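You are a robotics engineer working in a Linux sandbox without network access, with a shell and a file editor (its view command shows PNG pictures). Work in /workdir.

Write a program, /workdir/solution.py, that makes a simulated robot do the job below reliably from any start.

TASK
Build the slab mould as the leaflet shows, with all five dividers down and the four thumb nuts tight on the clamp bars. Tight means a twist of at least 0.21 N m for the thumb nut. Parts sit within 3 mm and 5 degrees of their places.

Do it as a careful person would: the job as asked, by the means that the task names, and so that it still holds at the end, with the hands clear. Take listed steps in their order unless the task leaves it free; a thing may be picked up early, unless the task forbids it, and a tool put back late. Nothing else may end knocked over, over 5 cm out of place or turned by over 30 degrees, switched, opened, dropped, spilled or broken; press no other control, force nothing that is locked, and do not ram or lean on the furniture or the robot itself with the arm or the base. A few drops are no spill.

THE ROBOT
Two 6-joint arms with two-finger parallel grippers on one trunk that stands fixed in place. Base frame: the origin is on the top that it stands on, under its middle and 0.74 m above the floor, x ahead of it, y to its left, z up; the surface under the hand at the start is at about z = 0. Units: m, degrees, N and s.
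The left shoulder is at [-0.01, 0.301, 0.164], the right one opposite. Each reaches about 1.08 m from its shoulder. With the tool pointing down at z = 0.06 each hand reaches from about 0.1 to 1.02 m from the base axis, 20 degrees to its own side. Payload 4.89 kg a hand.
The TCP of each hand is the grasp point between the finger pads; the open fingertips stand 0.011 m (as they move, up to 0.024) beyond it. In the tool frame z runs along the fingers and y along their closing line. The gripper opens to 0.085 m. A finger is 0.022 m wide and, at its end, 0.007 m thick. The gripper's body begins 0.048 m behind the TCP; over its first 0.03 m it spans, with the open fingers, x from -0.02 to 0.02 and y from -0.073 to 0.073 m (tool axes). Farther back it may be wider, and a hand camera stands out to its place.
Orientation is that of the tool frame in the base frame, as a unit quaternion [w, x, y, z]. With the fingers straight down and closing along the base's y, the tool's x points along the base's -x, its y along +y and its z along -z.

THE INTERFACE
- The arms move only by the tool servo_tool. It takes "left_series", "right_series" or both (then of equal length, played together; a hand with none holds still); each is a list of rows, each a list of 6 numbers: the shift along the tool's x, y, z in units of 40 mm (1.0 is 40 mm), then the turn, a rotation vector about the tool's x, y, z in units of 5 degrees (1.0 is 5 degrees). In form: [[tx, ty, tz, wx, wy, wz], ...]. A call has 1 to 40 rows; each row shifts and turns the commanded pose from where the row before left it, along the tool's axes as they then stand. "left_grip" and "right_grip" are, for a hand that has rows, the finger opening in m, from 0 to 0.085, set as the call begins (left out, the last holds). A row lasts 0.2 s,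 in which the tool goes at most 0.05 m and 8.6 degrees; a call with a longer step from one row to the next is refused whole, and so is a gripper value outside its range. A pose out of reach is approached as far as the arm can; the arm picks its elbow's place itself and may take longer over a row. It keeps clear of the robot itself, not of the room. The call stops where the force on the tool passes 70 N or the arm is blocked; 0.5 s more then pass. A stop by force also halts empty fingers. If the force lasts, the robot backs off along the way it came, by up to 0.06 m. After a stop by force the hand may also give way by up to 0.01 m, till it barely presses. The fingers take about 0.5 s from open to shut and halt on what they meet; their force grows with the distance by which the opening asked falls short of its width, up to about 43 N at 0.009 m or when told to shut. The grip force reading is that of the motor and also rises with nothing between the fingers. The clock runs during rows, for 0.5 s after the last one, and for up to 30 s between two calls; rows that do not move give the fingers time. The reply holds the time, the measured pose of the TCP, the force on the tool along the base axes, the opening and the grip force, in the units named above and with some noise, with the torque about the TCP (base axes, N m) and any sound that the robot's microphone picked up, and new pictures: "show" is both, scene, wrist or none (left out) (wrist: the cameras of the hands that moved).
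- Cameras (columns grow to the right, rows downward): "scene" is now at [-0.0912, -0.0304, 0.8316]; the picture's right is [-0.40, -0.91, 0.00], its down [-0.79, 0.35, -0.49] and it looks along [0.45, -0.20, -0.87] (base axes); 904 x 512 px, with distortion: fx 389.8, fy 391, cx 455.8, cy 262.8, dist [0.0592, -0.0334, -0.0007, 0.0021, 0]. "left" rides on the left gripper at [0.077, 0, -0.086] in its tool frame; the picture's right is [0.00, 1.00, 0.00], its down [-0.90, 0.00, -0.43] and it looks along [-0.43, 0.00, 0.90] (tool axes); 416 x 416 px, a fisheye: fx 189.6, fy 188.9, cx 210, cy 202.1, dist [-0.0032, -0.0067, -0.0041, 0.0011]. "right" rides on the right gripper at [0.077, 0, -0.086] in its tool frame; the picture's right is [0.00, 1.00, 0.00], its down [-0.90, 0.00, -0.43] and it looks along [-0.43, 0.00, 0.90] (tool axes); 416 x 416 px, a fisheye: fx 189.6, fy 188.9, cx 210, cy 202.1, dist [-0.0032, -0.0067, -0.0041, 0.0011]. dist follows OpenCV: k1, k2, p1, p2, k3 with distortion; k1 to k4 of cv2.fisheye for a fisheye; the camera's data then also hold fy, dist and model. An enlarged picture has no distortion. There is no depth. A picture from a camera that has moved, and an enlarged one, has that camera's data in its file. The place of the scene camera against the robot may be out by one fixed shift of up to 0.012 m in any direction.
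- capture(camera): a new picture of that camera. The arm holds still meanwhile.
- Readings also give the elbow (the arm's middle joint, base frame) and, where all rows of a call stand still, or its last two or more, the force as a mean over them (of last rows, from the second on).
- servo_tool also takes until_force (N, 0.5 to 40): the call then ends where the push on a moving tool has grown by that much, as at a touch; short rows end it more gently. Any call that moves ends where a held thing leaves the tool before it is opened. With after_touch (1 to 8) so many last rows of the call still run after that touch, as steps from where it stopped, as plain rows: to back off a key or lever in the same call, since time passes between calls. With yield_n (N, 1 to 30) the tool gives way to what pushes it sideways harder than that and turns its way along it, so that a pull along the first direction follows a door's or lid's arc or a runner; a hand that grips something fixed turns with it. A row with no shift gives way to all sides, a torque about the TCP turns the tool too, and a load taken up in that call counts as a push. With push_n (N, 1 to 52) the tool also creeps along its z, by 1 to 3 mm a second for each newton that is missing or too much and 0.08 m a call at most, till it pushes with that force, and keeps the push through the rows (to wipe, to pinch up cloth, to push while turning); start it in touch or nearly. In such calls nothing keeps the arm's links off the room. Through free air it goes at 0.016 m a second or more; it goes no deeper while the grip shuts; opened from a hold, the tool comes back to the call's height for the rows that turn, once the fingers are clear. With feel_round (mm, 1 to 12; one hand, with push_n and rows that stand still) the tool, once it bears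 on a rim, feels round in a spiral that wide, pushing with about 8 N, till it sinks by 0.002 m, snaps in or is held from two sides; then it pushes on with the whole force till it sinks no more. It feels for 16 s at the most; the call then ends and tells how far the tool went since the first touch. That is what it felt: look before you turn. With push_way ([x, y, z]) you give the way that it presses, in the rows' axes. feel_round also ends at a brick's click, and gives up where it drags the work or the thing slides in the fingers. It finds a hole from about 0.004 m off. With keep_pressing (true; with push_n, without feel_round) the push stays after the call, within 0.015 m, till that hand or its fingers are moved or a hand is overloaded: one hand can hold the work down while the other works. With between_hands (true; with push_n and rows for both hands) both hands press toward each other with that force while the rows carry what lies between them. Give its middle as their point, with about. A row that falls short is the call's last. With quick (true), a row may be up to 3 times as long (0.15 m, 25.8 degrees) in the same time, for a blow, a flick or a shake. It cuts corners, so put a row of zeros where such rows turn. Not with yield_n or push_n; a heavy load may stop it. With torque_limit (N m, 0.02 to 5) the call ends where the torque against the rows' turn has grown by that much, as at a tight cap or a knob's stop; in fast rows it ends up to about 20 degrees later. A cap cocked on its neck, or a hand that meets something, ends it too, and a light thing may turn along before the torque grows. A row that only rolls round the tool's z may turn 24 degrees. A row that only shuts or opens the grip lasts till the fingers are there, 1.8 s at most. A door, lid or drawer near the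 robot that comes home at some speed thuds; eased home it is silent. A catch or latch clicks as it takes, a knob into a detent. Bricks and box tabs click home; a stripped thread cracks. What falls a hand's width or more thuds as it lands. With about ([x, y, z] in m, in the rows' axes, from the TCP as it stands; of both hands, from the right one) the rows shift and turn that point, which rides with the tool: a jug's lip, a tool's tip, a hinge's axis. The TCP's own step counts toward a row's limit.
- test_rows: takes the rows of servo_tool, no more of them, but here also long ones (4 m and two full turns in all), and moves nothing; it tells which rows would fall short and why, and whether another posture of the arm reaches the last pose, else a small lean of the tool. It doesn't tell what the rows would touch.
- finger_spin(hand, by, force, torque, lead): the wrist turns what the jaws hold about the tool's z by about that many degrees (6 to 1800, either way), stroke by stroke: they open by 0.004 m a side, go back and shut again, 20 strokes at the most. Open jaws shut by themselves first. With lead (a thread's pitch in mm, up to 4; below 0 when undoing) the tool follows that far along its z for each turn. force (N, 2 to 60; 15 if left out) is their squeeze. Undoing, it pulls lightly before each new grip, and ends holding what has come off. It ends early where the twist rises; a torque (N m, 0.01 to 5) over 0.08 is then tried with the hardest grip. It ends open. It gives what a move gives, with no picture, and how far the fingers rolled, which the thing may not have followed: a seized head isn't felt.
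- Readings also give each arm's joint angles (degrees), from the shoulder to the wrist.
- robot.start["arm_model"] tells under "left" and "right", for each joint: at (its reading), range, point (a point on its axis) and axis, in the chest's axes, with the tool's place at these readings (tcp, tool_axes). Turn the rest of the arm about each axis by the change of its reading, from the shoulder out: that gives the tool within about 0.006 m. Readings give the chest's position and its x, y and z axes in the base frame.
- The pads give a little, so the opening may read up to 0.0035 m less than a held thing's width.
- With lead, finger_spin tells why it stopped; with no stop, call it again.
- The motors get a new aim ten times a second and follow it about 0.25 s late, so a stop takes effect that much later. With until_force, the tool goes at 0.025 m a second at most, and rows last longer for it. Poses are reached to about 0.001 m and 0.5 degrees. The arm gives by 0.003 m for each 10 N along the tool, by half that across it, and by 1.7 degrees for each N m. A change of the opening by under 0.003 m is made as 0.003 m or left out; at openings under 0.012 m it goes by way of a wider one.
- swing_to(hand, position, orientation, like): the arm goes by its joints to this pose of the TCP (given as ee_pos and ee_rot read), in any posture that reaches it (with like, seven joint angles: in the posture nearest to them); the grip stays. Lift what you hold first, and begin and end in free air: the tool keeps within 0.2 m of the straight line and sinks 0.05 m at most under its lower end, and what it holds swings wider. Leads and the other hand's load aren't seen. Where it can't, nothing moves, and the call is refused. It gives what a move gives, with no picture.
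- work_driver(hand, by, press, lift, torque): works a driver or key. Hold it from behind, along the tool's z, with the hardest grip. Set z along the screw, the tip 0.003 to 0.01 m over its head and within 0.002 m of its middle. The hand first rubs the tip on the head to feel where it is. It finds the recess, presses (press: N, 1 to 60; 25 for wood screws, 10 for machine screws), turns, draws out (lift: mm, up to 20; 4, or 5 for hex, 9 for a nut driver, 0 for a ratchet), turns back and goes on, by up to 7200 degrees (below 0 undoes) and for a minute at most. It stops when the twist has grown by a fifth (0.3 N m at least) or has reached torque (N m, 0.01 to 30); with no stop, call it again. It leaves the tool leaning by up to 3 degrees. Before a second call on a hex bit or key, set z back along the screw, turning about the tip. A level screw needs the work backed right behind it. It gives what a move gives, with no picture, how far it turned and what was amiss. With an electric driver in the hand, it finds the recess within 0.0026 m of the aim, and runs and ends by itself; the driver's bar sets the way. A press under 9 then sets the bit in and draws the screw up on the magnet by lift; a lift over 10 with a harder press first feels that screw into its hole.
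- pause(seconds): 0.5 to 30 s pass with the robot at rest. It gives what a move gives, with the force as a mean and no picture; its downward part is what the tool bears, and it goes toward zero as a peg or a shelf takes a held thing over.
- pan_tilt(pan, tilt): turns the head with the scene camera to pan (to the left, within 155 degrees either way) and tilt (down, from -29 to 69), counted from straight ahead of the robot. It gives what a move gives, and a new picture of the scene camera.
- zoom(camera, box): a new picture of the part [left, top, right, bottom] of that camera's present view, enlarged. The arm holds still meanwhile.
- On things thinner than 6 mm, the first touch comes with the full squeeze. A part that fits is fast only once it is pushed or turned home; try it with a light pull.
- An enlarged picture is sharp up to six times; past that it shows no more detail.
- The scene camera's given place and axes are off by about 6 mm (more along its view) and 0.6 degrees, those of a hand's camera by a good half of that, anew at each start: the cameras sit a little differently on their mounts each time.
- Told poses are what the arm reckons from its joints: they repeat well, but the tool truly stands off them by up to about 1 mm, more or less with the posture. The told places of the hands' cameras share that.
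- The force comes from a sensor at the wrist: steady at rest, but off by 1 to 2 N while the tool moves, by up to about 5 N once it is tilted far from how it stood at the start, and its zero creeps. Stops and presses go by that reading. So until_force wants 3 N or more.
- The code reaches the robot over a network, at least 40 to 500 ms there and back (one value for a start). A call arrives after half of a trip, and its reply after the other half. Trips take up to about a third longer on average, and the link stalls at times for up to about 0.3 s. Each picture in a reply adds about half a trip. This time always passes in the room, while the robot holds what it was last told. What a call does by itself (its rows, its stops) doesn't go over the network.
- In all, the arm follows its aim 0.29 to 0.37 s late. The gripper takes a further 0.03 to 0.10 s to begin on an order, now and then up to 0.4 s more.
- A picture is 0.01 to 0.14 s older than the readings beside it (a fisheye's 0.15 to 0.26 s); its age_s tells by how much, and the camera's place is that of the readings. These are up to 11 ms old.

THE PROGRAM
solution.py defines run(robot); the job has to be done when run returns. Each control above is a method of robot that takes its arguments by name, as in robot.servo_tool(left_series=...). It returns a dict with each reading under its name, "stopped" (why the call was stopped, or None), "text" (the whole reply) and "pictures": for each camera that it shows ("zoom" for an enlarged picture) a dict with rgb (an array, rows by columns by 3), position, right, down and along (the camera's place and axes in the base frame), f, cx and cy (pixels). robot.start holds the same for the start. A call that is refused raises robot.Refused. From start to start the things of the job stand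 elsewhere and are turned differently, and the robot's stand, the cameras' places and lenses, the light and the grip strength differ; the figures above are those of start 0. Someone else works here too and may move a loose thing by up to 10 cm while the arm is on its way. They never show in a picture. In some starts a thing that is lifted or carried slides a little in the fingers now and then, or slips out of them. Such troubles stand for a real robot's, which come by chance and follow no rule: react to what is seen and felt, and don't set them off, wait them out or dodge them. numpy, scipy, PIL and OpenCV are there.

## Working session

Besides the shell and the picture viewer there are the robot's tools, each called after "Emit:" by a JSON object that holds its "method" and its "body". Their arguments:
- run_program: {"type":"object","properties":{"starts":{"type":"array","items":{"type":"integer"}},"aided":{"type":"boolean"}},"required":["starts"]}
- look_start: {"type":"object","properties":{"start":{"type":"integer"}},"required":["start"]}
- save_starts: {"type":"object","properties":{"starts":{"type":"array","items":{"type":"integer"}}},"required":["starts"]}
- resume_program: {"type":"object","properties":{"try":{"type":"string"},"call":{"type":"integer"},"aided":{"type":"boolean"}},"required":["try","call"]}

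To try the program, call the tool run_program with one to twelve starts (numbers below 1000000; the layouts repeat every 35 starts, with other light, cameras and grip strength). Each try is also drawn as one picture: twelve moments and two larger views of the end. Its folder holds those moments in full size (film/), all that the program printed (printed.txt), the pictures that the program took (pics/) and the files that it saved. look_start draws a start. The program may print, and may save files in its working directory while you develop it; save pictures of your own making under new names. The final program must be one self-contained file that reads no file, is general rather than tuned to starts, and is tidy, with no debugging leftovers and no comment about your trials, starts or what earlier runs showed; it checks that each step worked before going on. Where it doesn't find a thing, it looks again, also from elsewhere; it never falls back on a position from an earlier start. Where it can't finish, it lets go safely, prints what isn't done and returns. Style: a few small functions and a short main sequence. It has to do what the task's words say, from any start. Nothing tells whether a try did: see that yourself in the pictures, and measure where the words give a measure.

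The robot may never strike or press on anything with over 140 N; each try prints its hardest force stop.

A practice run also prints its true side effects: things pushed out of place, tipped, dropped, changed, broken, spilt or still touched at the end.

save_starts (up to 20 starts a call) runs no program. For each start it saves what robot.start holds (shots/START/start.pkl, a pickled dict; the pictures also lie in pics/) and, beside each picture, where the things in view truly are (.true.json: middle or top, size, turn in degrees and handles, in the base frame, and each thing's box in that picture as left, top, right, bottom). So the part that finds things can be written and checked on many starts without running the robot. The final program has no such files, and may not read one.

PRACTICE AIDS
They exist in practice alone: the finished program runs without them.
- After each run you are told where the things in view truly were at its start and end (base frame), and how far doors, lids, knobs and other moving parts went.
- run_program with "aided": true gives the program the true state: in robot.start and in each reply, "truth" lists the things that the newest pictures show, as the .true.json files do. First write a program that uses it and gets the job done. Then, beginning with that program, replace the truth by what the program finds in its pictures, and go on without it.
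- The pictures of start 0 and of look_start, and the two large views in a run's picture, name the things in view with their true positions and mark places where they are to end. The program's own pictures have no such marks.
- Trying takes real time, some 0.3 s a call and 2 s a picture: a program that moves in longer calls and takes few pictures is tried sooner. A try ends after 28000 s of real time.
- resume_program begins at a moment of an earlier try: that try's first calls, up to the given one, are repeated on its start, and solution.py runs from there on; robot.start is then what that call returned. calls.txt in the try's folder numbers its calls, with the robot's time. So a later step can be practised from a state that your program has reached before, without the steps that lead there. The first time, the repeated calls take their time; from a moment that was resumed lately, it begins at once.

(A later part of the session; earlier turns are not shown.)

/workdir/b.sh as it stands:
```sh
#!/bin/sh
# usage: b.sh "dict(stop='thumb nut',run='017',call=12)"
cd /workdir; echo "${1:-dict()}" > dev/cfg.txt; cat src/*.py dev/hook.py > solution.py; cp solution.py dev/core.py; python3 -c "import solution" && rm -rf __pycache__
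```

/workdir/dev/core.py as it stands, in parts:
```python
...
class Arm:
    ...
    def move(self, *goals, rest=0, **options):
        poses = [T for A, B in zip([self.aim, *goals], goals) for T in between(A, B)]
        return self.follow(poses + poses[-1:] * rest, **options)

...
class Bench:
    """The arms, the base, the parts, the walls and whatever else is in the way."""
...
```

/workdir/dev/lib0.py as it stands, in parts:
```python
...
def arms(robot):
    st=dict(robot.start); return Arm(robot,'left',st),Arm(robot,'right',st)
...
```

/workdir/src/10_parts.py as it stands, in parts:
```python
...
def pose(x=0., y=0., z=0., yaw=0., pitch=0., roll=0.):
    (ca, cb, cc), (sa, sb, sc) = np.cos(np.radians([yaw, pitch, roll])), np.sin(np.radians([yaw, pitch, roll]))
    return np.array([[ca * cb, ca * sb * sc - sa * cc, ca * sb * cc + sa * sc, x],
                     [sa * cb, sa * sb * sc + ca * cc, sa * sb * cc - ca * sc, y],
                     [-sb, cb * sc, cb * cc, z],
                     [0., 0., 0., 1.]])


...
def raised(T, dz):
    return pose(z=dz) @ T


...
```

```bash
cd /workdir && cat > dev/ins.py <<'E'
import sys,glob,re
L=open(glob.glob(f'/workdir/runs/{sys.argv[1]}*/o.txt')[0]).read().split('\n');on=False;err='';hold=''
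for l in L:
    if l.startswith('====='): print(l);on=False
    elif l.startswith('!!') or 'Error' in l: print(l[:150])
    elif l.startswith('> build_in'): on=True
    elif '  err' in l: err=l.strip()
    elif '  hold' in l: hold=l.strip()
    elif on and ('until' in l or 'push_n' in l or 'by=' in l or 'yield' in l):
        if err: print('   ',err,hold);err=''
        print(re.sub(r"'the \w+ tool went since the first touch'",'went',l)[2:230])
E
python3 dev/ins.py 021
```

```text
===== side board call 61 t 122.0 cpu 0
    err [0.0 0.1 0.4 | -0.2 0.1 -0.0] hold [1.3 0.7 -52.4 | 179.8 0.2 0.0] 0.98
 # 76 t150 L 2 until_force=7 [411.2 -155.6 69.0 | -92.6 0.0 0.0] F 0.0 -0.4 -1.4 M 0.05 0.03 0.01 w26.0 STOP touch 
===== end board call 81 t 156.9 cpu 1
    err [0.3 -0.4 -0.2 | -0.2 0.0 0.0] hold [-0.1 0.8 -51.9 | 0.0 -0.3 -0.0] 1.00
 # 97 t188 L 2 until_force=7 [320.2 -29.5 69.6 | 177.3 0.2 -0.0] F 0.4 -0.1 0.9 M 0.03 0.05 0.0 w12.0 STOP touch 
===== end board call 102 t 194.1 cpu 3
    err [0.0 -0.0 -0.1 | -0.1 0.0 0.2] hold [-20.5 0.4 -58.3 | 0.0 -12.2 -0.0] 0.93
 # 117 t230 R 2 until_force=7 [342.3 -276.8 70.4 | -2.6 12.3 0.2] F -0.3 0.5 0.9 M -0.04 0.0 0.02 w12.0 STOP touch 
===== long divider call 122 t 236.4 cpu 4
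    err [0.2 0.0 0.5 | 0.3 0.3 -0.2] hold [1.0 0.3 -46.0 | -0.1 0.3 0.0] 0.97
 # 136 t260 R 2 until_force=7 [343.2 -152.9 63.6 | 87.9 0.4 -0.3] F 0.1 0.3 1.3 M 0.04 0.03 -0.03 w2.9 STOP touch 
===== long divider call 141 t 266.8 cpu 5
    err [-0.3 -0.2 -0.4 | -0.1 0.2 -0.1] hold [1.1 0.2 -45.6 | -0.1 0.3 -0.0] 0.97
 # 157 t296 R 2 until_force=7 [285.9 -151.4 63.1 | 87.6 -0.1 -0.1] F 0.4 0.5 1.7 M -0.1 0.03 0.02 w2.9 STOP touch 
===== cross divider call 162 t 302.3 cpu 6
    err [1.6 0.2 0.7 | 0.0 0.2 -0.0] hold [0.4 0.5 -46.5 | -0.1 0.1 0.0] 1.00
 # 180 t331 R 2 until_force=7 [313.4 -210.0 113.1 | -2.3 -0.3 0.0] F 0.3 0.0 -0.1 M -0.05 0.04 0.03 w2.9 STOP touch 
 # 182 t338 R 3 push_n=12 feel_round=2 [311.6 -210.0 93.0 | -2.6 -8.4 -0.2] F -1.1 -0.07 6.88 M -0.02 0.02 0.01 w2.9 STOP it sank and bears again, or is held from two sides EXTRA {went: [-0.0013, 0.0002, -0.015]}
 # 183 t339 R 1 until_force=7 [312.1 -209.9 93.0 | -2.6 -8.5 -0.1] F 0.0 0.5 2.2 M -0.07 0.0 0.01 w2.9 STOP touch 
 # 185 t358 R 3 push_n=12 feel_round=2 [310.8 -209.5 91.8 | -1.4 -8.5 0.3] F -1.79 -1.24 7.77 M -0.13 0.09 -0.32 w3.2  EXTRA {went: [-0.0015, 0.0006, -0.0011]}
 # 186 t359 R 1 until_force=7 [310.8 -209.7 91.8 | -1.6 -8.4 0.2] F 0.2 -0.7 2.5 M -0.04 0.07 -0.15 w3.2 STOP touch 
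 # 188 t366 R 3 push_n=12 feel_round=2 [308.9 -212.3 91.7 | -2.6 -8.8 1.2] F -0.96 -0.55 7.56 M -0.02 0.04 -0.11 w3.2 STOP it sank and bears again, or is held from two sides EXTRA {went: [-0.0018, -0.0024, -0.0002]}
 # 189 t367 R 1 until_force=7 [308.8 -211.9 90.8 | -2.6 -8.8 1.1] F 1.4 1.4 0.9 M -0.07 0.1 -0.07 w2.9 STOP touch 
 # 191 t381 R 3 push_n=12 feel_round=2 [313.3 -211.4 61.9 | -1.9 -0.2 0.3] F 0.71 0.45 7.35 M -0.05 0.08 0.0 w2.9 STOP it sank and bears again, or is held from two sides EXTRA {went: [0.0041, 0.0006, -0.0283]}
 # 192 t382 R 1 until_force=7 [313.2 -211.4 62.0 | -1.9 -0.2 0.3] F 0.3 0.3 1.1 M -0.04 0.02 -0.01 w2.9 STOP touch 
===== cross divider call 197 t 388.4 cpu 7
    err [1.4 -0.2 0.5 | -0.1 -0.0 -0.1] hold [-0.8 0.6 -46.0 | -0.0 0.1 0.0] 1.00
 # 215 t418 R 2 until_force=7 [316.3 -152.0 63.0 | -2.3 -0.1 -0.1] F 0.1 0.7 1.5 M -0.08 -0.03 -0.01 w2.9 STOP touch 
===== cross divider call 220 t 424.4 cpu 8
    err [2.2 -0.5 0.1 | -0.0 0.1 -0.1] hold [0.4 0.6 -45.4 | 0.0 0.1 0.0] 1.00
 # 238 t454 R 2 until_force=7 [317.8 -93.6 63.0 | -2.2 -0.0 -0.1] F -0.1 0.7 1.5 M -0.07 -0.03 0.01 w2.9 STOP touch 
===== clamp bar call 243 t 460.8 cpu 9
    err [0.1 -0.4 0.8 | -0.2 0.2 -0.1] hold [0.6 0.0 -26.2 | -0.2 0.1 -0.0] 0.94
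 # 257 t486 R 1 until_force=7 [310.5 -275.0 93.3 | -2.2 0.1 -0.1] F 0.3 0.6 0.8 M -0.08 -0.08 -0.01 w24.0 STOP touch 
===== clamp bar call 262 t 491.9 cpu 11
!! TROUBLE the right arm has no free way
```

```bash
cd /workdir && cat > dev/x1.py <<'E'
def _run(robot):
    b=Bench(robot);a=b.arms[1]
    for x,z,yaw,roll,o in((.33,.1,0,0,.031),(.33,.1,0,0,.06),(.33,.1,0,-12,.031),(.33,.1,0,-20,.031),(.33,.1,0,-60,0),(.33,.1,-90,0,.031)):
        a.move(raised(a.aim,.03),pose(x,-.60,z+.05,yaw,0,roll),pose(x,-.61,z,yaw,0,roll),grip=o)
        a.move(pose(x,-.75,z,yaw,0,roll),until_force=4);a.move(pose(x,-.60,z,yaw,0,roll))
E
./b.sh "dict(run='021',call=262,code='x1.py')"; tail -3 runs/021*/calls.txt | cut -c1-100; grep -A1 "call 262" runs/021*/o.txt
```

```text
260 489.6 s servo_tool
261 490.6 s servo_tool
262 491.9 s servo_tool
===== clamp bar call 262 t 491.9 cpu 11
> inspect grip 7.8 right clamp bar[300.8 -648.2 0.0 | -0.4 0.0 0.0] hand[0.0 4.2 30.1 | 0.0 0.0 -12.0] o31
```

Emit:
{"method": "resume_program", "body": {"try": "021_start7", "call": 262}}

```text
start 7: the program ran to its end; ended at 531 s after 18 calls; force stops 0; side effects: none; picture: runs/022_start7/film.png
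truly, at the start (base frame, m): slab mould base middle [0.315, -0.152, 0.046], turned -93.0 degrees; side board middle [0.355, 0.05, 0.025], turned 0.0 degrees; end board middle [0.364, 0.189, 0.025], turned -2.0 degrees; clamp bar middle [0.33, -0.544, 0.006], turned -5.0 degrees; side board middle [0.304, 0.131, 0.025], turned -179.0 degrees; end board middle [0.269, 0.257, 0.025], turned -178.0 degrees; clamp bar middle [0.3, -0.648, 0.006], turned -1.0 degrees; long divider middle [0.368, -0.352, 0.028], turned -2.0 degrees; long divider middle [0.367, -0.384, 0.028], turned -2.0 degrees; cross divider middle [0.366, -0.417, 0.028], turned -2.0 degrees; cross divider middle [0.365, -0.45, 0.028], turned -2.0 degrees; cross divider middle [0.364, -0.483, 0.028], turned -2.0 degrees; thumb nut middle [0.552, 0.245, 0.009], turned 135.0 degrees; thumb nut middle [0.543, 0.183, 0.009], turned -65.0 degrees; thumb nut middle [0.535, -0.387, 0.009], turned 80.0 degrees; thumb nut middle [0.493, -0.47, 0.009], turned -22.0 degrees
truly, at the end (base frame, m): slab mould base middle [0.315, -0.152, 0.046], turned -93.0 degrees; side board middle [0.217, -0.148, 0.041], turned -93.0 degrees; end board middle [0.321, -0.029, 0.041], turned 177.0 degrees; clamp bar middle [0.31, -0.275, 0.072], turned -2.0 degrees; side board middle [0.413, -0.156, 0.041], turned 87.0 degrees; end board middle [0.31, -0.274, 0.041], turned -2.0 degrees; clamp bar middle [0.3, -0.648, 0.006], turned -1.0 degrees; long divider middle [0.343, -0.153, 0.038], turned 87.0 degrees; long divider middle [0.286, -0.151, 0.038], turned 87.0 degrees; cross divider middle [0.317, -0.094, 0.038], turned -2.0 degrees; cross divider middle [0.315, -0.152, 0.038], turned -2.0 degrees; cross divider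 middle [0.312, -0.211, 0.038], turned -2.0 degrees; thumb nut middle [0.552, 0.245, 0.009], turned 135.0 degrees; thumb nut middle [0.543, 0.183, 0.009], turned -65.0 degrees; thumb nut middle [0.535, -0.387, 0.009], turned 80.0 degrees; thumb nut middle [0.493, -0.47, 0.009], turned -22.0 degrees
```

```bash
cd /workdir && grep "until\|EXTRA" runs/022*/o.txt | cut -c1-200
```

```text
   # 264 t497 R 3 until_force=4 [330.0 -634.3 100.4 | -0.1 0.1 -0.3] F -0.4 1.1 0.2 M -0.15 -0.04 0.01 w30.7 STOP touch 
   # 267 t502 R 3 until_force=4 [330.0 -632.1 100.5 | -0.0 0.1 -0.2] F 0.1 0.8 0.1 M -0.1 0.03 0.0 w60.0 STOP touch 
   # 270 t508 R 3 until_force=4 [330.1 -650.6 100.5 | -0.0 0.1 -12.4] F 0.1 2.0 -0.5 M -0.23 0.01 0.02 w30.7 STOP touch 
   # 273 t514 R 3 until_force=4 [329.9 -662.1 99.8 | 0.0 0.0 -20.3] F 0.1 1.3 0.5 M -0.13 0.01 0.02 w30.7 STOP touch 
   # 276 t522 R 3 until_force=4 [329.8 -677.0 100.4 | -0.1 0.2 -59.8] F 1.5 2.4 0.0 M -0.11 0.04 -0.08 w0.0 STOP touch 
   # 279 t530 R 3 until_force=4 [330.4 -647.3 100.8 | -89.8 -0.2 0.1] F -0.1 1.1 0.2 M -0.13 0.02 -0.03 w30.7 STOP touch 
```

View /workdir/runs/021_start7/film.png

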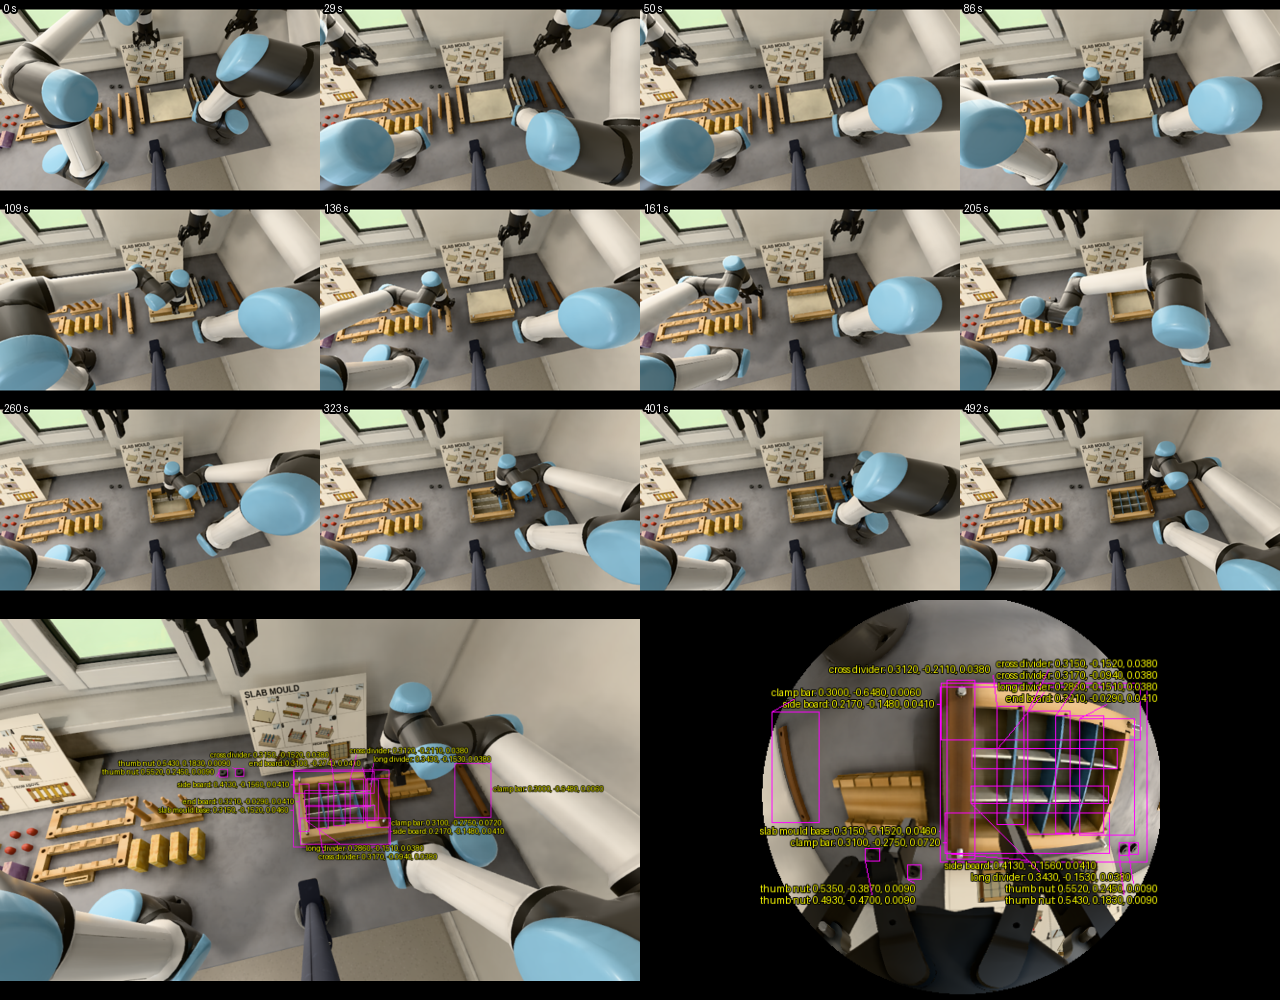

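```bash
cd /workdir && wc -l src/*.py dev/hook.py && cat src/10_parts.py src/15_body.py src/20_fit.py
```

```text
  133 src/10_parts.py
  104 src/15_body.py
  169 src/20_fit.py
  104 src/25_find.py
   96 src/30_arm.py
  143 src/35_bench.py
  189 src/40_plan.py
   58 src/45_look.py
  165 src/50_job.py
  110 dev/hook.py
 1271 total
"""Build the slab mould: side boards, end boards, dividers, clamp bars, thumb nuts.

Lengths are in metres and angles in degrees. A pose is a 4 x 4 matrix in the robot's base frame. A part's own
frame lies in the middle of its underside, x along it and z up. A hand's frame is its tool frame turned so that
z points up when the fingers point down; its camera then sits on the -x side.
"""
import itertools
from collections import namedtuple
from functools import cached_property

import cv2
import numpy as np
from numpy.linalg import inv, norm
from scipy.ndimage import distance_transform_edt
from scipy.optimize import linear_sum_assignment
from scipy.spatial.transform import Rotation

MM = 1e-3


# ---------------------------------------------------------------- poses

def pose(x=0., y=0., z=0., yaw=0., pitch=0., roll=0.):
    (ca, cb, cc), (sa, sb, sc) = np.cos(np.radians([yaw, pitch, roll])), np.sin(np.radians([yaw, pitch, roll]))
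    return np.array([[ca * cb, ca * sb * sc - sa * cc, ca * sb * cc + sa * sc, x],
                     [sa * cb, sa * sb * sc + ca * cc, sa * sb * cc - ca * sc, y],
                     [-sb, cb * sc, cb * cc, z],
                     [0., 0., 0., 1.]])


def frame(axes, origin):
    T = np.eye(4)
    T[:3, :3], T[:3, 3] = axes, origin
    return T


def apply(T, points):
    return np.asarray(points) @ T[:3, :3].T + T[:3, 3]


def raised(T, dz):
    return pose(z=dz) @ T


def yaw_of(T):
    return np.degrees(np.arctan2(T[1, 0], T[0, 0]))


def tilt_of(T):
    return np.degrees(np.arccos(np.clip(T[2, 2], -1, 1)))


def wrap(angle, period=360):
    return (angle + period / 2) % period - period / 2


def gap(A, B):
    """Distance and angle between two poses."""
    return norm(A[:3, 3] - B[:3, 3]), np.degrees(Rotation.from_matrix(A[:3, :3].T @ B[:3, :3]).magnitude())


# ---------------------------------------------------------------- the parts

def strokes(corners, step=7, closed=True):
    """A polygon (mm) cut into short strokes of five points each (m)."""
    corners, out = np.array(corners, float), []
    for a, b in zip(corners, np.roll(corners, -1, 0) if closed else corners[1:]):
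        n = max(1, round(norm(b - a) / step))
        out += [a + (b - a) * ((i + np.linspace(.2, .8, 5)) / n)[:, None] for i in range(n)]
    return np.array(out) * MM


def ring(x, y, z, radius, count=12):
    turn = (np.arange(count)[:, None] + np.linspace(.2, .8, 5)) * 2 * np.pi / count
    return np.stack([x + radius * np.cos(turn), y + radius * np.sin(turn), z + 0 * turn], -1) * MM


def top_face(length, width, z, grooves=()):
    """Outline of a top face with grooves (x, width, depth) in its +y side."""
    x, y = length / 2, width / 2
    corners = [(x, -y, z), (-x, -y, z), (-x, 0, z), (-x, y, z)]
    for at, wide, deep in grooves:
        a, b = at - wide / 2, at + wide / 2
        corners += [(a, y, z), (a, y - deep, z), (b, y - deep, z), (b, y, z)]
    return strokes(corners + [(x, y, z), (x, 0, z)])


class Kind:
    """A kind of part: how many there are, their size, their tint and the edges by which they are known."""

    def __init__(self, name, count, size, tint, edges, foot=0):
        self.name, self.count, self.tint, self.edges = name, count, tint, np.concatenate(edges)
        self.size, self.foot = np.array(size) * MM, foot * MM
        self.length, self.width, self.height = self.size

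    def box(self, T):
        return T @ pose(z=self.height / 2), self.size / 2


SIDE_GROOVES = [(-123, 13.6, 4.8), (-58.5, 4.6, 3.8), (0, 4.6, 3.8), (58.5, 4.6, 3.8), (123, 13.6, 4.8)]
BASE = Kind("base", 1, (300, 232, 16), "pale", [top_face(299.3, 231.3, 16)])
SIDE = Kind("side board", 2, (286, 26, 50), "wood",
            [top_face(286, 26, 50, SIDE_GROOVES), ring(-123, -2, 50, 4.8), ring(123, -2, 50, 4.8)])
END = Kind("end board", 2, (176, 12, 50), "wood", [top_face(176, 12, 50, [(-28, 4.6, 3.8), (28, 4.6, 3.8)])])
LONG = Kind("long divider", 2, (240, 3, 44), "pale", [
    top_face(b - a, 3, 44) + [(a + b) / 2 * MM, 0, 0]
    for a, b in ((-120, -60.8), (-56.2, -2.3), (2.3, 56.2), (60.8, 120))], foot=6)
CROSS = Kind("cross divider", 3, (174, 3, 44), "blue", [top_face(174, 3, 44)], foot=6)
BAR = Kind("clamp bar", 2, (226, 24, 12), "brown", [top_face(226, 24, 12), ring(-99, 0, 12, 4.8), ring(99, 0, 12, 4.8)])
NUT = Kind("thumb nut", 4, (30, 30, 17), "dark", [ring(0, 0, 17, 14.6, 24), ring(0, 0, 17, 4.6, 16)])
ORDER = (SIDE, END, LONG, CROSS, BAR, NUT)

STUD_TOP, RIM = .092, .066
STUDS = np.array([(x, y, 0.) for x in (-.123, .123) for y in (-.099, .099)])
SEATS = {SIDE: [pose(0, -.097, .016), pose(0, .097, .016, 180)],
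         END: [pose(-.123, 0, .016, -90), pose(.123, 0, .016, 90)],
         LONG: [pose(0, y, .016) for y in (-.028, .028)],
         CROSS: [pose(x, 0, .016, 90) for x in (0, -.0585, .0585)],
         BAR: [pose(x, 0, RIM, 90) for x in (-.123, .123)],
         NUT: [pose(x, y, .078) for x, y, _ in STUDS]}


class Part:
    def __init__(self, kind, T):
        self.kind, self.pose = kind, T
        self.slot = None    # which of its kind's seats it has taken
        self.seat = None    # its pose on the base, once it is built in

    @property
    def box(self):
        return self.kind.box(self.pose)


# ---------------------------------------------------------------- the robot's body as balls

TIP = 25 * MM    # how far nearly shut fingers reach below the hand's origin
NO_LOAD = np.empty((0, 4))
POLE = np.array([(0, 0, .04, .052)] + [(-.22 * max(0, z - .1), 0, z, .032) for z in np.arange(.09, .7, .04)]
                + [(-.1, 0, .82, .1)])


def hand_balls(opening):
    """Balls (x, y, z, radius) that fill the gripper, in the hand's frame; the last two are its camera."""
    w, up = opening / 2 / MM, 12 * (opening / .085) ** 2.5
    finger = [(x, w + 3.5, up - 20.5, 4.5) for x in (-7, 0, 7)]
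    finger += [(x, w + 6.5, up + z, 7.5) for x in (-5, 5) for z in (-12, 0, 12)]
    finger += [(0, w + 19, up + 27, 18), (0, w / 2 + 42, 50, 19), (0, w / 4 + 50, 74, 20)]
    finger += [(x, w * .7 + 7, 40, 14) for x in (-9, 9)]
    rest = [(0, 0, 76, 36), (0, 0, 110, 46), (0, 0, 150, 46), (0, 0, 195, 48), (0, 0, 242, 58),
            (-83, 0, 104, 22), (-55, 0, 125, 22)]
    return np.array([(x, s * y, z, r) for s in (-1, 1) for x, y, z, r in finger] + rest) * MM


def part_balls(kind):
    """Balls that fill a part, in its own frame."""
    r = max(kind.width / 2, .008)
    xs = np.linspace(-1, 1, 1 + int(kind.length / .032) * 2) * (kind.length / 2 - r)
    zs = (.008, kind.height - .008) if kind.height > .02 else (kind.height / 2,)
    return np.array([(x, 0, z, r + .005) for x in xs for z in zs])


def carried(T, balls):
    """Balls of a moving frame at each of its poses."""
    T = np.asarray(T)
    centres = balls[:, :3] @ np.swapaxes(T[..., :3, :3], -1, -2) + T[..., None, :3, 3]
    return np.concatenate([centres, balls[:, 3:] + 0 * centres[..., :1]], -1)


def ball_overlap(a, b):
    """How deep two sets of balls cut into each other, for each pose."""
    square = (a[..., None, :3] ** 2).sum(-1) + (b[..., None, :, :3] ** 2).sum(-1)
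    apart = np.sqrt(abs(square - 2 * a[..., :3] @ np.swapaxes(b[..., :3], -1, -2)))
    return (a[..., None, 3] + b[..., None, :, 3] - apart).max((-1, -2))


def box_overlap(balls, boxes):
    """How deep balls cut into boxes (pose, half size), for each pose."""
    deepest = np.full(len(balls), -1.)
    low, high = (balls[..., :3] - balls[..., 3:]).min(0), (balls[..., :3] + balls[..., 3:]).max(0)
    for T, half in boxes:
        extent = abs(T[:3, :3]) @ half + .05
        near = balls[:, ((low < T[:3, 3] + extent) & (high > T[:3, 3] - extent)).all(1)]
        out = abs((near[..., :3] - T[:3, 3]) @ T[:3, :3]) - half
        apart = np.sqrt((np.maximum(out, 0) ** 2).sum(-1)) + np.minimum(out.max(-1), 0)
        deepest = np.maximum(deepest, (near[..., 3] - apart).max(-1, initial=-1))
    return deepest


class Linkage:
    """Where an arm's links are for given poses of its hand, with the elbow up."""

    def __init__(self, shoulder):
        self.shoulder, self.sign = shoulder, -np.sign(shoulder[1])
        self.column = np.array([(*shoulder - [0, 0, drop], .086) for drop in (0, .05, .1, .15)])

    def heading(self, hands):
        wrist = hands[..., :3, 3] + .242 * hands[..., :3, 2] - self.shoulder
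        aside = np.arcsin(np.minimum(1, .127 / norm(wrist[..., :2], axis=-1)))
        return np.degrees(np.arctan2(wrist[..., 1], wrist[..., 0]) - self.sign * aside)

    def twist(self, hands):
        """How far the hand is turned against the arm."""
        return wrap(np.degrees(np.arctan2(hands[..., 1, 0], hands[..., 0, 0])) - self.heading(hands))

    def links(self, hands):
        """Balls of the wrist, of the forearm and of the upper arm, and how far each pose is out of range."""
        turn = np.radians(self.heading(hands))
        ahead = np.stack([np.cos(turn), np.sin(turn), 0 * turn], 1)
        aside = self.sign * np.cross([0, 0, 1], ahead)
        wrist = hands[:, :3, 3] + .242 * hands[:, :3, 2]
        pin = self.sign * np.cross(aside, hands[:, :3, 2])
        pin /= norm(pin, axis=1)[:, None] + 1e-9
        corner = wrist - .1 * pin
        end = corner - .127 * aside
        span = norm(end - self.shoulder, axis=1)
        rise = (np.arctan2(end[:, 2] - self.shoulder[2], ((end - self.shoulder) * ahead).sum(1))
                + np.arccos(np.clip((.425 ** 2 + span ** 2 - .392 ** 2) / (.85 * span), -1, 1)))
        upper = ahead * np.cos(rise)[:, None] + np.outer(np.sin(rise), [0, 0, 1])
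        elbow, top = self.shoulder + .425 * upper, self.shoulder + .137 * aside
        roll = np.degrees(np.arccos(np.clip((pin * hands[:, :3, 0]).sum(1), -1, 1)))
        excess = np.max([span - .808, .125 - span, .165 - norm((wrist - self.shoulder)[:, :2], axis=1),
                         (roll - 168) * 2 * MM], 0)
        groups = ([(wrist - .05 * pin, .05), (corner, .058), (corner - .045 * aside, .058), (end + .04 * aside, .058)],
                  [(end + (elbow - end) * s, .062 + .015 * s) for s in np.linspace(0, 1, 7)],
                  [(top + upper * s, .088) for s in (0, .03, .06, .1, .15, .22, .32, .425)])
        return *[np.stack([np.c_[c, r + 0 * span] for c, r in group], 1) for group in groups], excess

    def balls(self, hands, opening, load=NO_LOAD):
        """The balls of load, hand and arm at each pose, and how far the arm there is in its own way."""
        hands = np.asarray(hands)
        wrist, forearm, upper, excess = self.links(hands)
        outer = np.concatenate([carried(hands, np.r_[load, hand_balls(opening)]), wrist], 1)
        every = np.concatenate([outer, forearm, upper], 1)
        return every, np.max([excess, ball_overlap(outer, upper) + .008, ball_overlap(outer, self.column) + .008,
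                              ball_overlap(every, POLE) + .005], 0)


# ---------------------------------------------------------------- fitting edges in a picture

def camera_pose(picture):
    axes = np.array([picture["right"], picture["down"], picture["along"]]).T
    return frame(Rotation.from_matrix(axes).as_matrix(), picture["position"])


def hidden(eye, points, boxes):
    """Which points lie behind one of the boxes (pose, half size), seen from the eye."""
    out = np.zeros(len(points), bool)
    for T, half in boxes:
        start, half = apply(inv(T), eye), half - .4 * MM
        way = apply(inv(T), points) - start + 1e-12
        a, b = (-half - start) / way, (half - start) / way
        enter, leave = np.minimum(a, b).max(1), np.maximum(a, b).min(1)
        out |= (enter < leave) & (enter < 1) & (leave > 0)
    return out


class View:
    """A picture of a hand camera, with the pose of the hand and the balls of the robot that may block it."""

    def __init__(self, picture, arm):
        self.lens, self.arm, self.rgb = picture, arm, picture["rgb"]
        self.hand = frame((camera_pose(picture) @ inv(arm.bracket))[:3, :3], arm.pose[:3, 3])
        self.told = self.hand @ arm.bracket
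        self.body = np.concatenate([arm.body(), arm.other.body()])
        self.image = cv2.GaussianBlur(255 * (self.rgb.astype(np.float32) / 255 + .02) ** .7, (0, 0), .6)

    @property
    def camera(self):
        return self.told @ self.arm.mount

    @cached_property
    def clear(self):
        """The pixels that show something other than the robot."""
        lens, size = self.lens, self.rgb.shape[1::-1]
        u, v = np.meshgrid(*[np.arange(1.5, n, 4) for n in size])
        x, y = (u - lens["cx"]) / lens["f"], (v - lens["cy"]) / lens.get("fy", lens["f"])
        r = np.hypot(x, y) + 1e-9
        off = r if lens.get("model") == "fisheye" else np.arctan(r)
        rays = np.stack([x / r * np.sin(off), y / r * np.sin(off), np.cos(off)], -1)
        balls = carried(inv(self.told), self.body)
        balls = balls[norm(balls[:, :3], axis=1) > balls[:, 3] + .03]
        blocked = (rays @ balls[:, :3].T > np.sqrt((balls[:, :3] ** 2).sum(1) - balls[:, 3] ** 2)).any(-1)
        return np.pad(cv2.resize(np.float32(blocked | (off > 1.05)), size)[2:-2, 2:-2] < .3, 2)

    @cached_property
    def tints(self):
        """For each tint, how strongly each pixel shows it, with the grey table as the measure."""
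        colour = np.log(cv2.GaussianBlur(self.rgb.astype(np.float32), (0, 0), .7) + 10)
        table = self.from_above(colour, pose(.38, self.told[1, 3]), .01, 32).reshape(-1, 3)
        table = table[table[:, 1] >= np.nanpercentile(table[:, 1], 15)]
        table = table[np.argsort(table[:, 0] - table[:, 2])[len(table) // 10:len(table) * 4 // 10 + 1]]
        red, light, blue = np.moveaxis(colour - table.mean(0), -1, 0)
        warm = red - blue
        return {"pale": 3 * light - 3 * np.minimum(abs(warm - .18), .6),
                "wood": np.clip(5 * warm - .8, 0, 1) * np.clip(2.5 + 3 * light, .8, 4),
                "brown": np.clip(7 * (red - light), 0, 2.2) * np.clip(3 * light + 4.5, 0, 1),
                "blue": np.clip(-5 * warm - .3, 0, 1) * np.clip(3 + 2 * light, 1, 4),
                "dark": -2.5 * light - 4 * np.maximum(abs(warm - .15) - .4, 0),
                "coloured": np.float32((abs(warm - .03) > .33) & (light > -1.1))}

    def pixels(self, points):
        """Pixels of points in the camera's frame."""
        lens, (x, y, z) = self.lens, np.moveaxis(points, -1, 0)
        if lens.get("model") == "fisheye":
            r = np.hypot(x, y) + 1e-12
            t = np.arctan2(r, z)
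            scale = np.where(t < 1.1, t * np.polyval([*lens["dist"][::-1], 1], t * t), 9) / r
        else:
            scale = 1 / np.maximum(z, 1e-3)
        return np.stack([lens["f"] * x * scale + lens["cx"], lens.get("fy", lens["f"]) * y * scale + lens["cy"]], -1)

    def project(self, points):
        return self.pixels(apply(inv(self.camera), points))

    def sample(self, image, points):
        """The image's values where it shows the points; NaN where those are out of sight."""
        u, v = np.clip(np.round(self.project(points)), 0, np.array(self.rgb.shape[1::-1]) - 1).astype(int).T
        return np.where(self.clear[v, u], image[v, u], np.nan)

    def sees(self, points, boxes=()):
        return (self.sample(self.clear, points) == 1) & ~hidden(self.camera[:3, 3], points, boxes)

    def from_above(self, image, T, cell, count):
        """The image laid on the x-y plane of T, count cells to each side; NaN where that is out of sight."""
        x, y = np.meshgrid(*[np.arange(-count, count + 1) * cell] * 2)
        uv = np.float32(self.project(apply(T, np.stack([x, y, 0 * x], -1))))
        plan = cv2.remap(image, uv, None, cv2.INTER_LINEAR)
        plan[cv2.remap(np.uint8(self.clear), uv, None, cv2.INTER_NEAREST) == 0] = np.nan
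        return plan

    def contrast(self, uv, reach):
        """Normals of strokes (pixels), steps across them and the colour change at each step."""
        along = uv[:, -1] - uv[:, 0]
        normal = along[:, ::-1] * [1, -1] / (norm(along, axis=1)[:, None] + 1e-9)
        steps = np.arange(-np.ceil(reach) - 1, np.ceil(reach) + 1.1, .5)
        grid = (uv[:, :, None] + normal[:, None, None] * steps[:, None]).astype(np.float32)
        colour = cv2.remap(self.image, grid.reshape(-1, len(steps), 2), None, cv2.INTER_CUBIC,
                           borderMode=cv2.BORDER_REPLICATE).reshape(len(uv), 5, len(steps), 3).mean(1)
        return normal, steps[1:-1], norm(colour[:, 2:] - colour[:, :-2], axis=2)

    def nearest_edges(self, uv, reach):
        """For strokes (pixels): the edge point that lies across each, its normal, and whether there is one."""
        normal, steps, change = self.contrast(uv, reach)
        a, b, c = change[:, :-2], change[:, 1:-1], change[:, 2:]
        worth = (b >= a) * (b > c) * (b > 4) * np.sqrt(b) * np.exp(-1.5 * (steps[1:-1] / reach) ** 2)
        best = np.arange(len(uv)), worth.argmax(1)
        a, b, c = a[best], b[best], c[best]
        shift = steps[1:-1][best[1]] + .25 * np.clip((a - c) / (a - 2 * b + c - 1e-6), -2, 2)
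        return uv[:, 2] + normal * shift[:, None], normal, worth[best] > 0


def refine(looks, spread, reaches, start=None):
    """Robust least squares on edges. A look is a view with a function from the unknowns to strokes in its camera's
    frame. Returns the unknowns and, for each stroke, whether it ends up on an edge."""
    spread = np.array(spread, float)
    x = np.zeros(len(spread)) if start is None else start / spread
    for reach in reaches:
        found = [view.nearest_edges(view.pixels(model(x * spread)), reach) for view, model in looks]
        there = np.concatenate([f[2] for f in found])

        def misses(at):
            return np.concatenate([((view.pixels(model(at * spread)[:, 2]) - point) * normal).sum(1)
                                   for (view, model), (point, normal, _) in zip(looks, found)])
        miss = misses(x)
        slope = np.array([(misses(x + e * 1e-3) - miss) * 1e3 for e in np.eye(len(x))]).T
        there &= abs(slope).max(1) < 1e3
        step, scale = np.zeros(len(x)), max(.5, reach / 3)
        for _ in range(6):
            weight = there / (1 + ((miss + slope @ step) / scale) ** 2) / scale ** 2
            step = -np.linalg.solve(slope.T @ (slope * weight[:, None]) + np.eye(len(x)), slope.T @ (weight * miss) + x)
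        x = x + step
    return x * spread, there & (abs(miss + slope @ step) < 1.2)


def sweep(view, model, spans):
    """Try a grid of the unknowns within their spans and return the point with the most edge under the strokes."""
    uv = view.pixels(model(np.zeros(len(spans))))
    flow = np.array([(view.pixels(model(e * 1e-3)[:, 2]) - uv[:, 2]) * 1e3 for e in np.diag(spans)])
    keep = abs(flow).max((0, 2)) < 1e3
    uv, flow = uv[keep], flow[:, keep]
    normal, steps, change = view.contrast(uv, min(70, norm(flow, axis=2).sum(0).max()))
    flow = (flow * normal).sum(2)
    counts = np.clip(np.ceil(np.percentile(abs(flow), 98, axis=1) / 1.2), 0, 18).astype(int)
    grid = np.array(list(itertools.product(*[np.arange(-n, n + 1) / max(n, 1) for n in counts])), np.float32)
    worth = cv2.blur(change / (change + 25), (3, 1))
    index = np.clip((grid @ flow.astype(np.float32) - np.float32(steps[0])) * 2 + .5, 0, len(steps) - 1).astype(int)
    score = worth[np.arange(len(uv)), index].sum(1) - .3 * (grid ** 2).sum(1)
    return grid[score.argmax()] * spans


def fit(views, edges, T, spread, boxes=(), search=None, reaches=(6, 4, 2, 2)):
    """Pose near T that lays the edges on the pictures, and the share of them that is borne out. spread says how far
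    each of x, y, z, yaw, pitch and roll may be out; search gives spans to be tried through first."""
    names, looks = list(spread), []
    for view in views:
        shown = edges[view.sees(apply(T, edges[:, 2]), boxes)]
        if len(shown) >= 6:
            looks.append((view, lambda x, shown=shown, start=inv(view.camera) @ T:
                          apply(start @ pose(**dict(zip(names, x))), shown)))
    if not looks:
        return T, 0.
    start = sweep(*looks[0], np.array([search.get(name, 0.) for name in names])) if search else None
    x, good = refine(looks, list(spread.values()), (3, 2, 2) if search else reaches, start)
    return T @ pose(**dict(zip(names, x))), good.mean()
```

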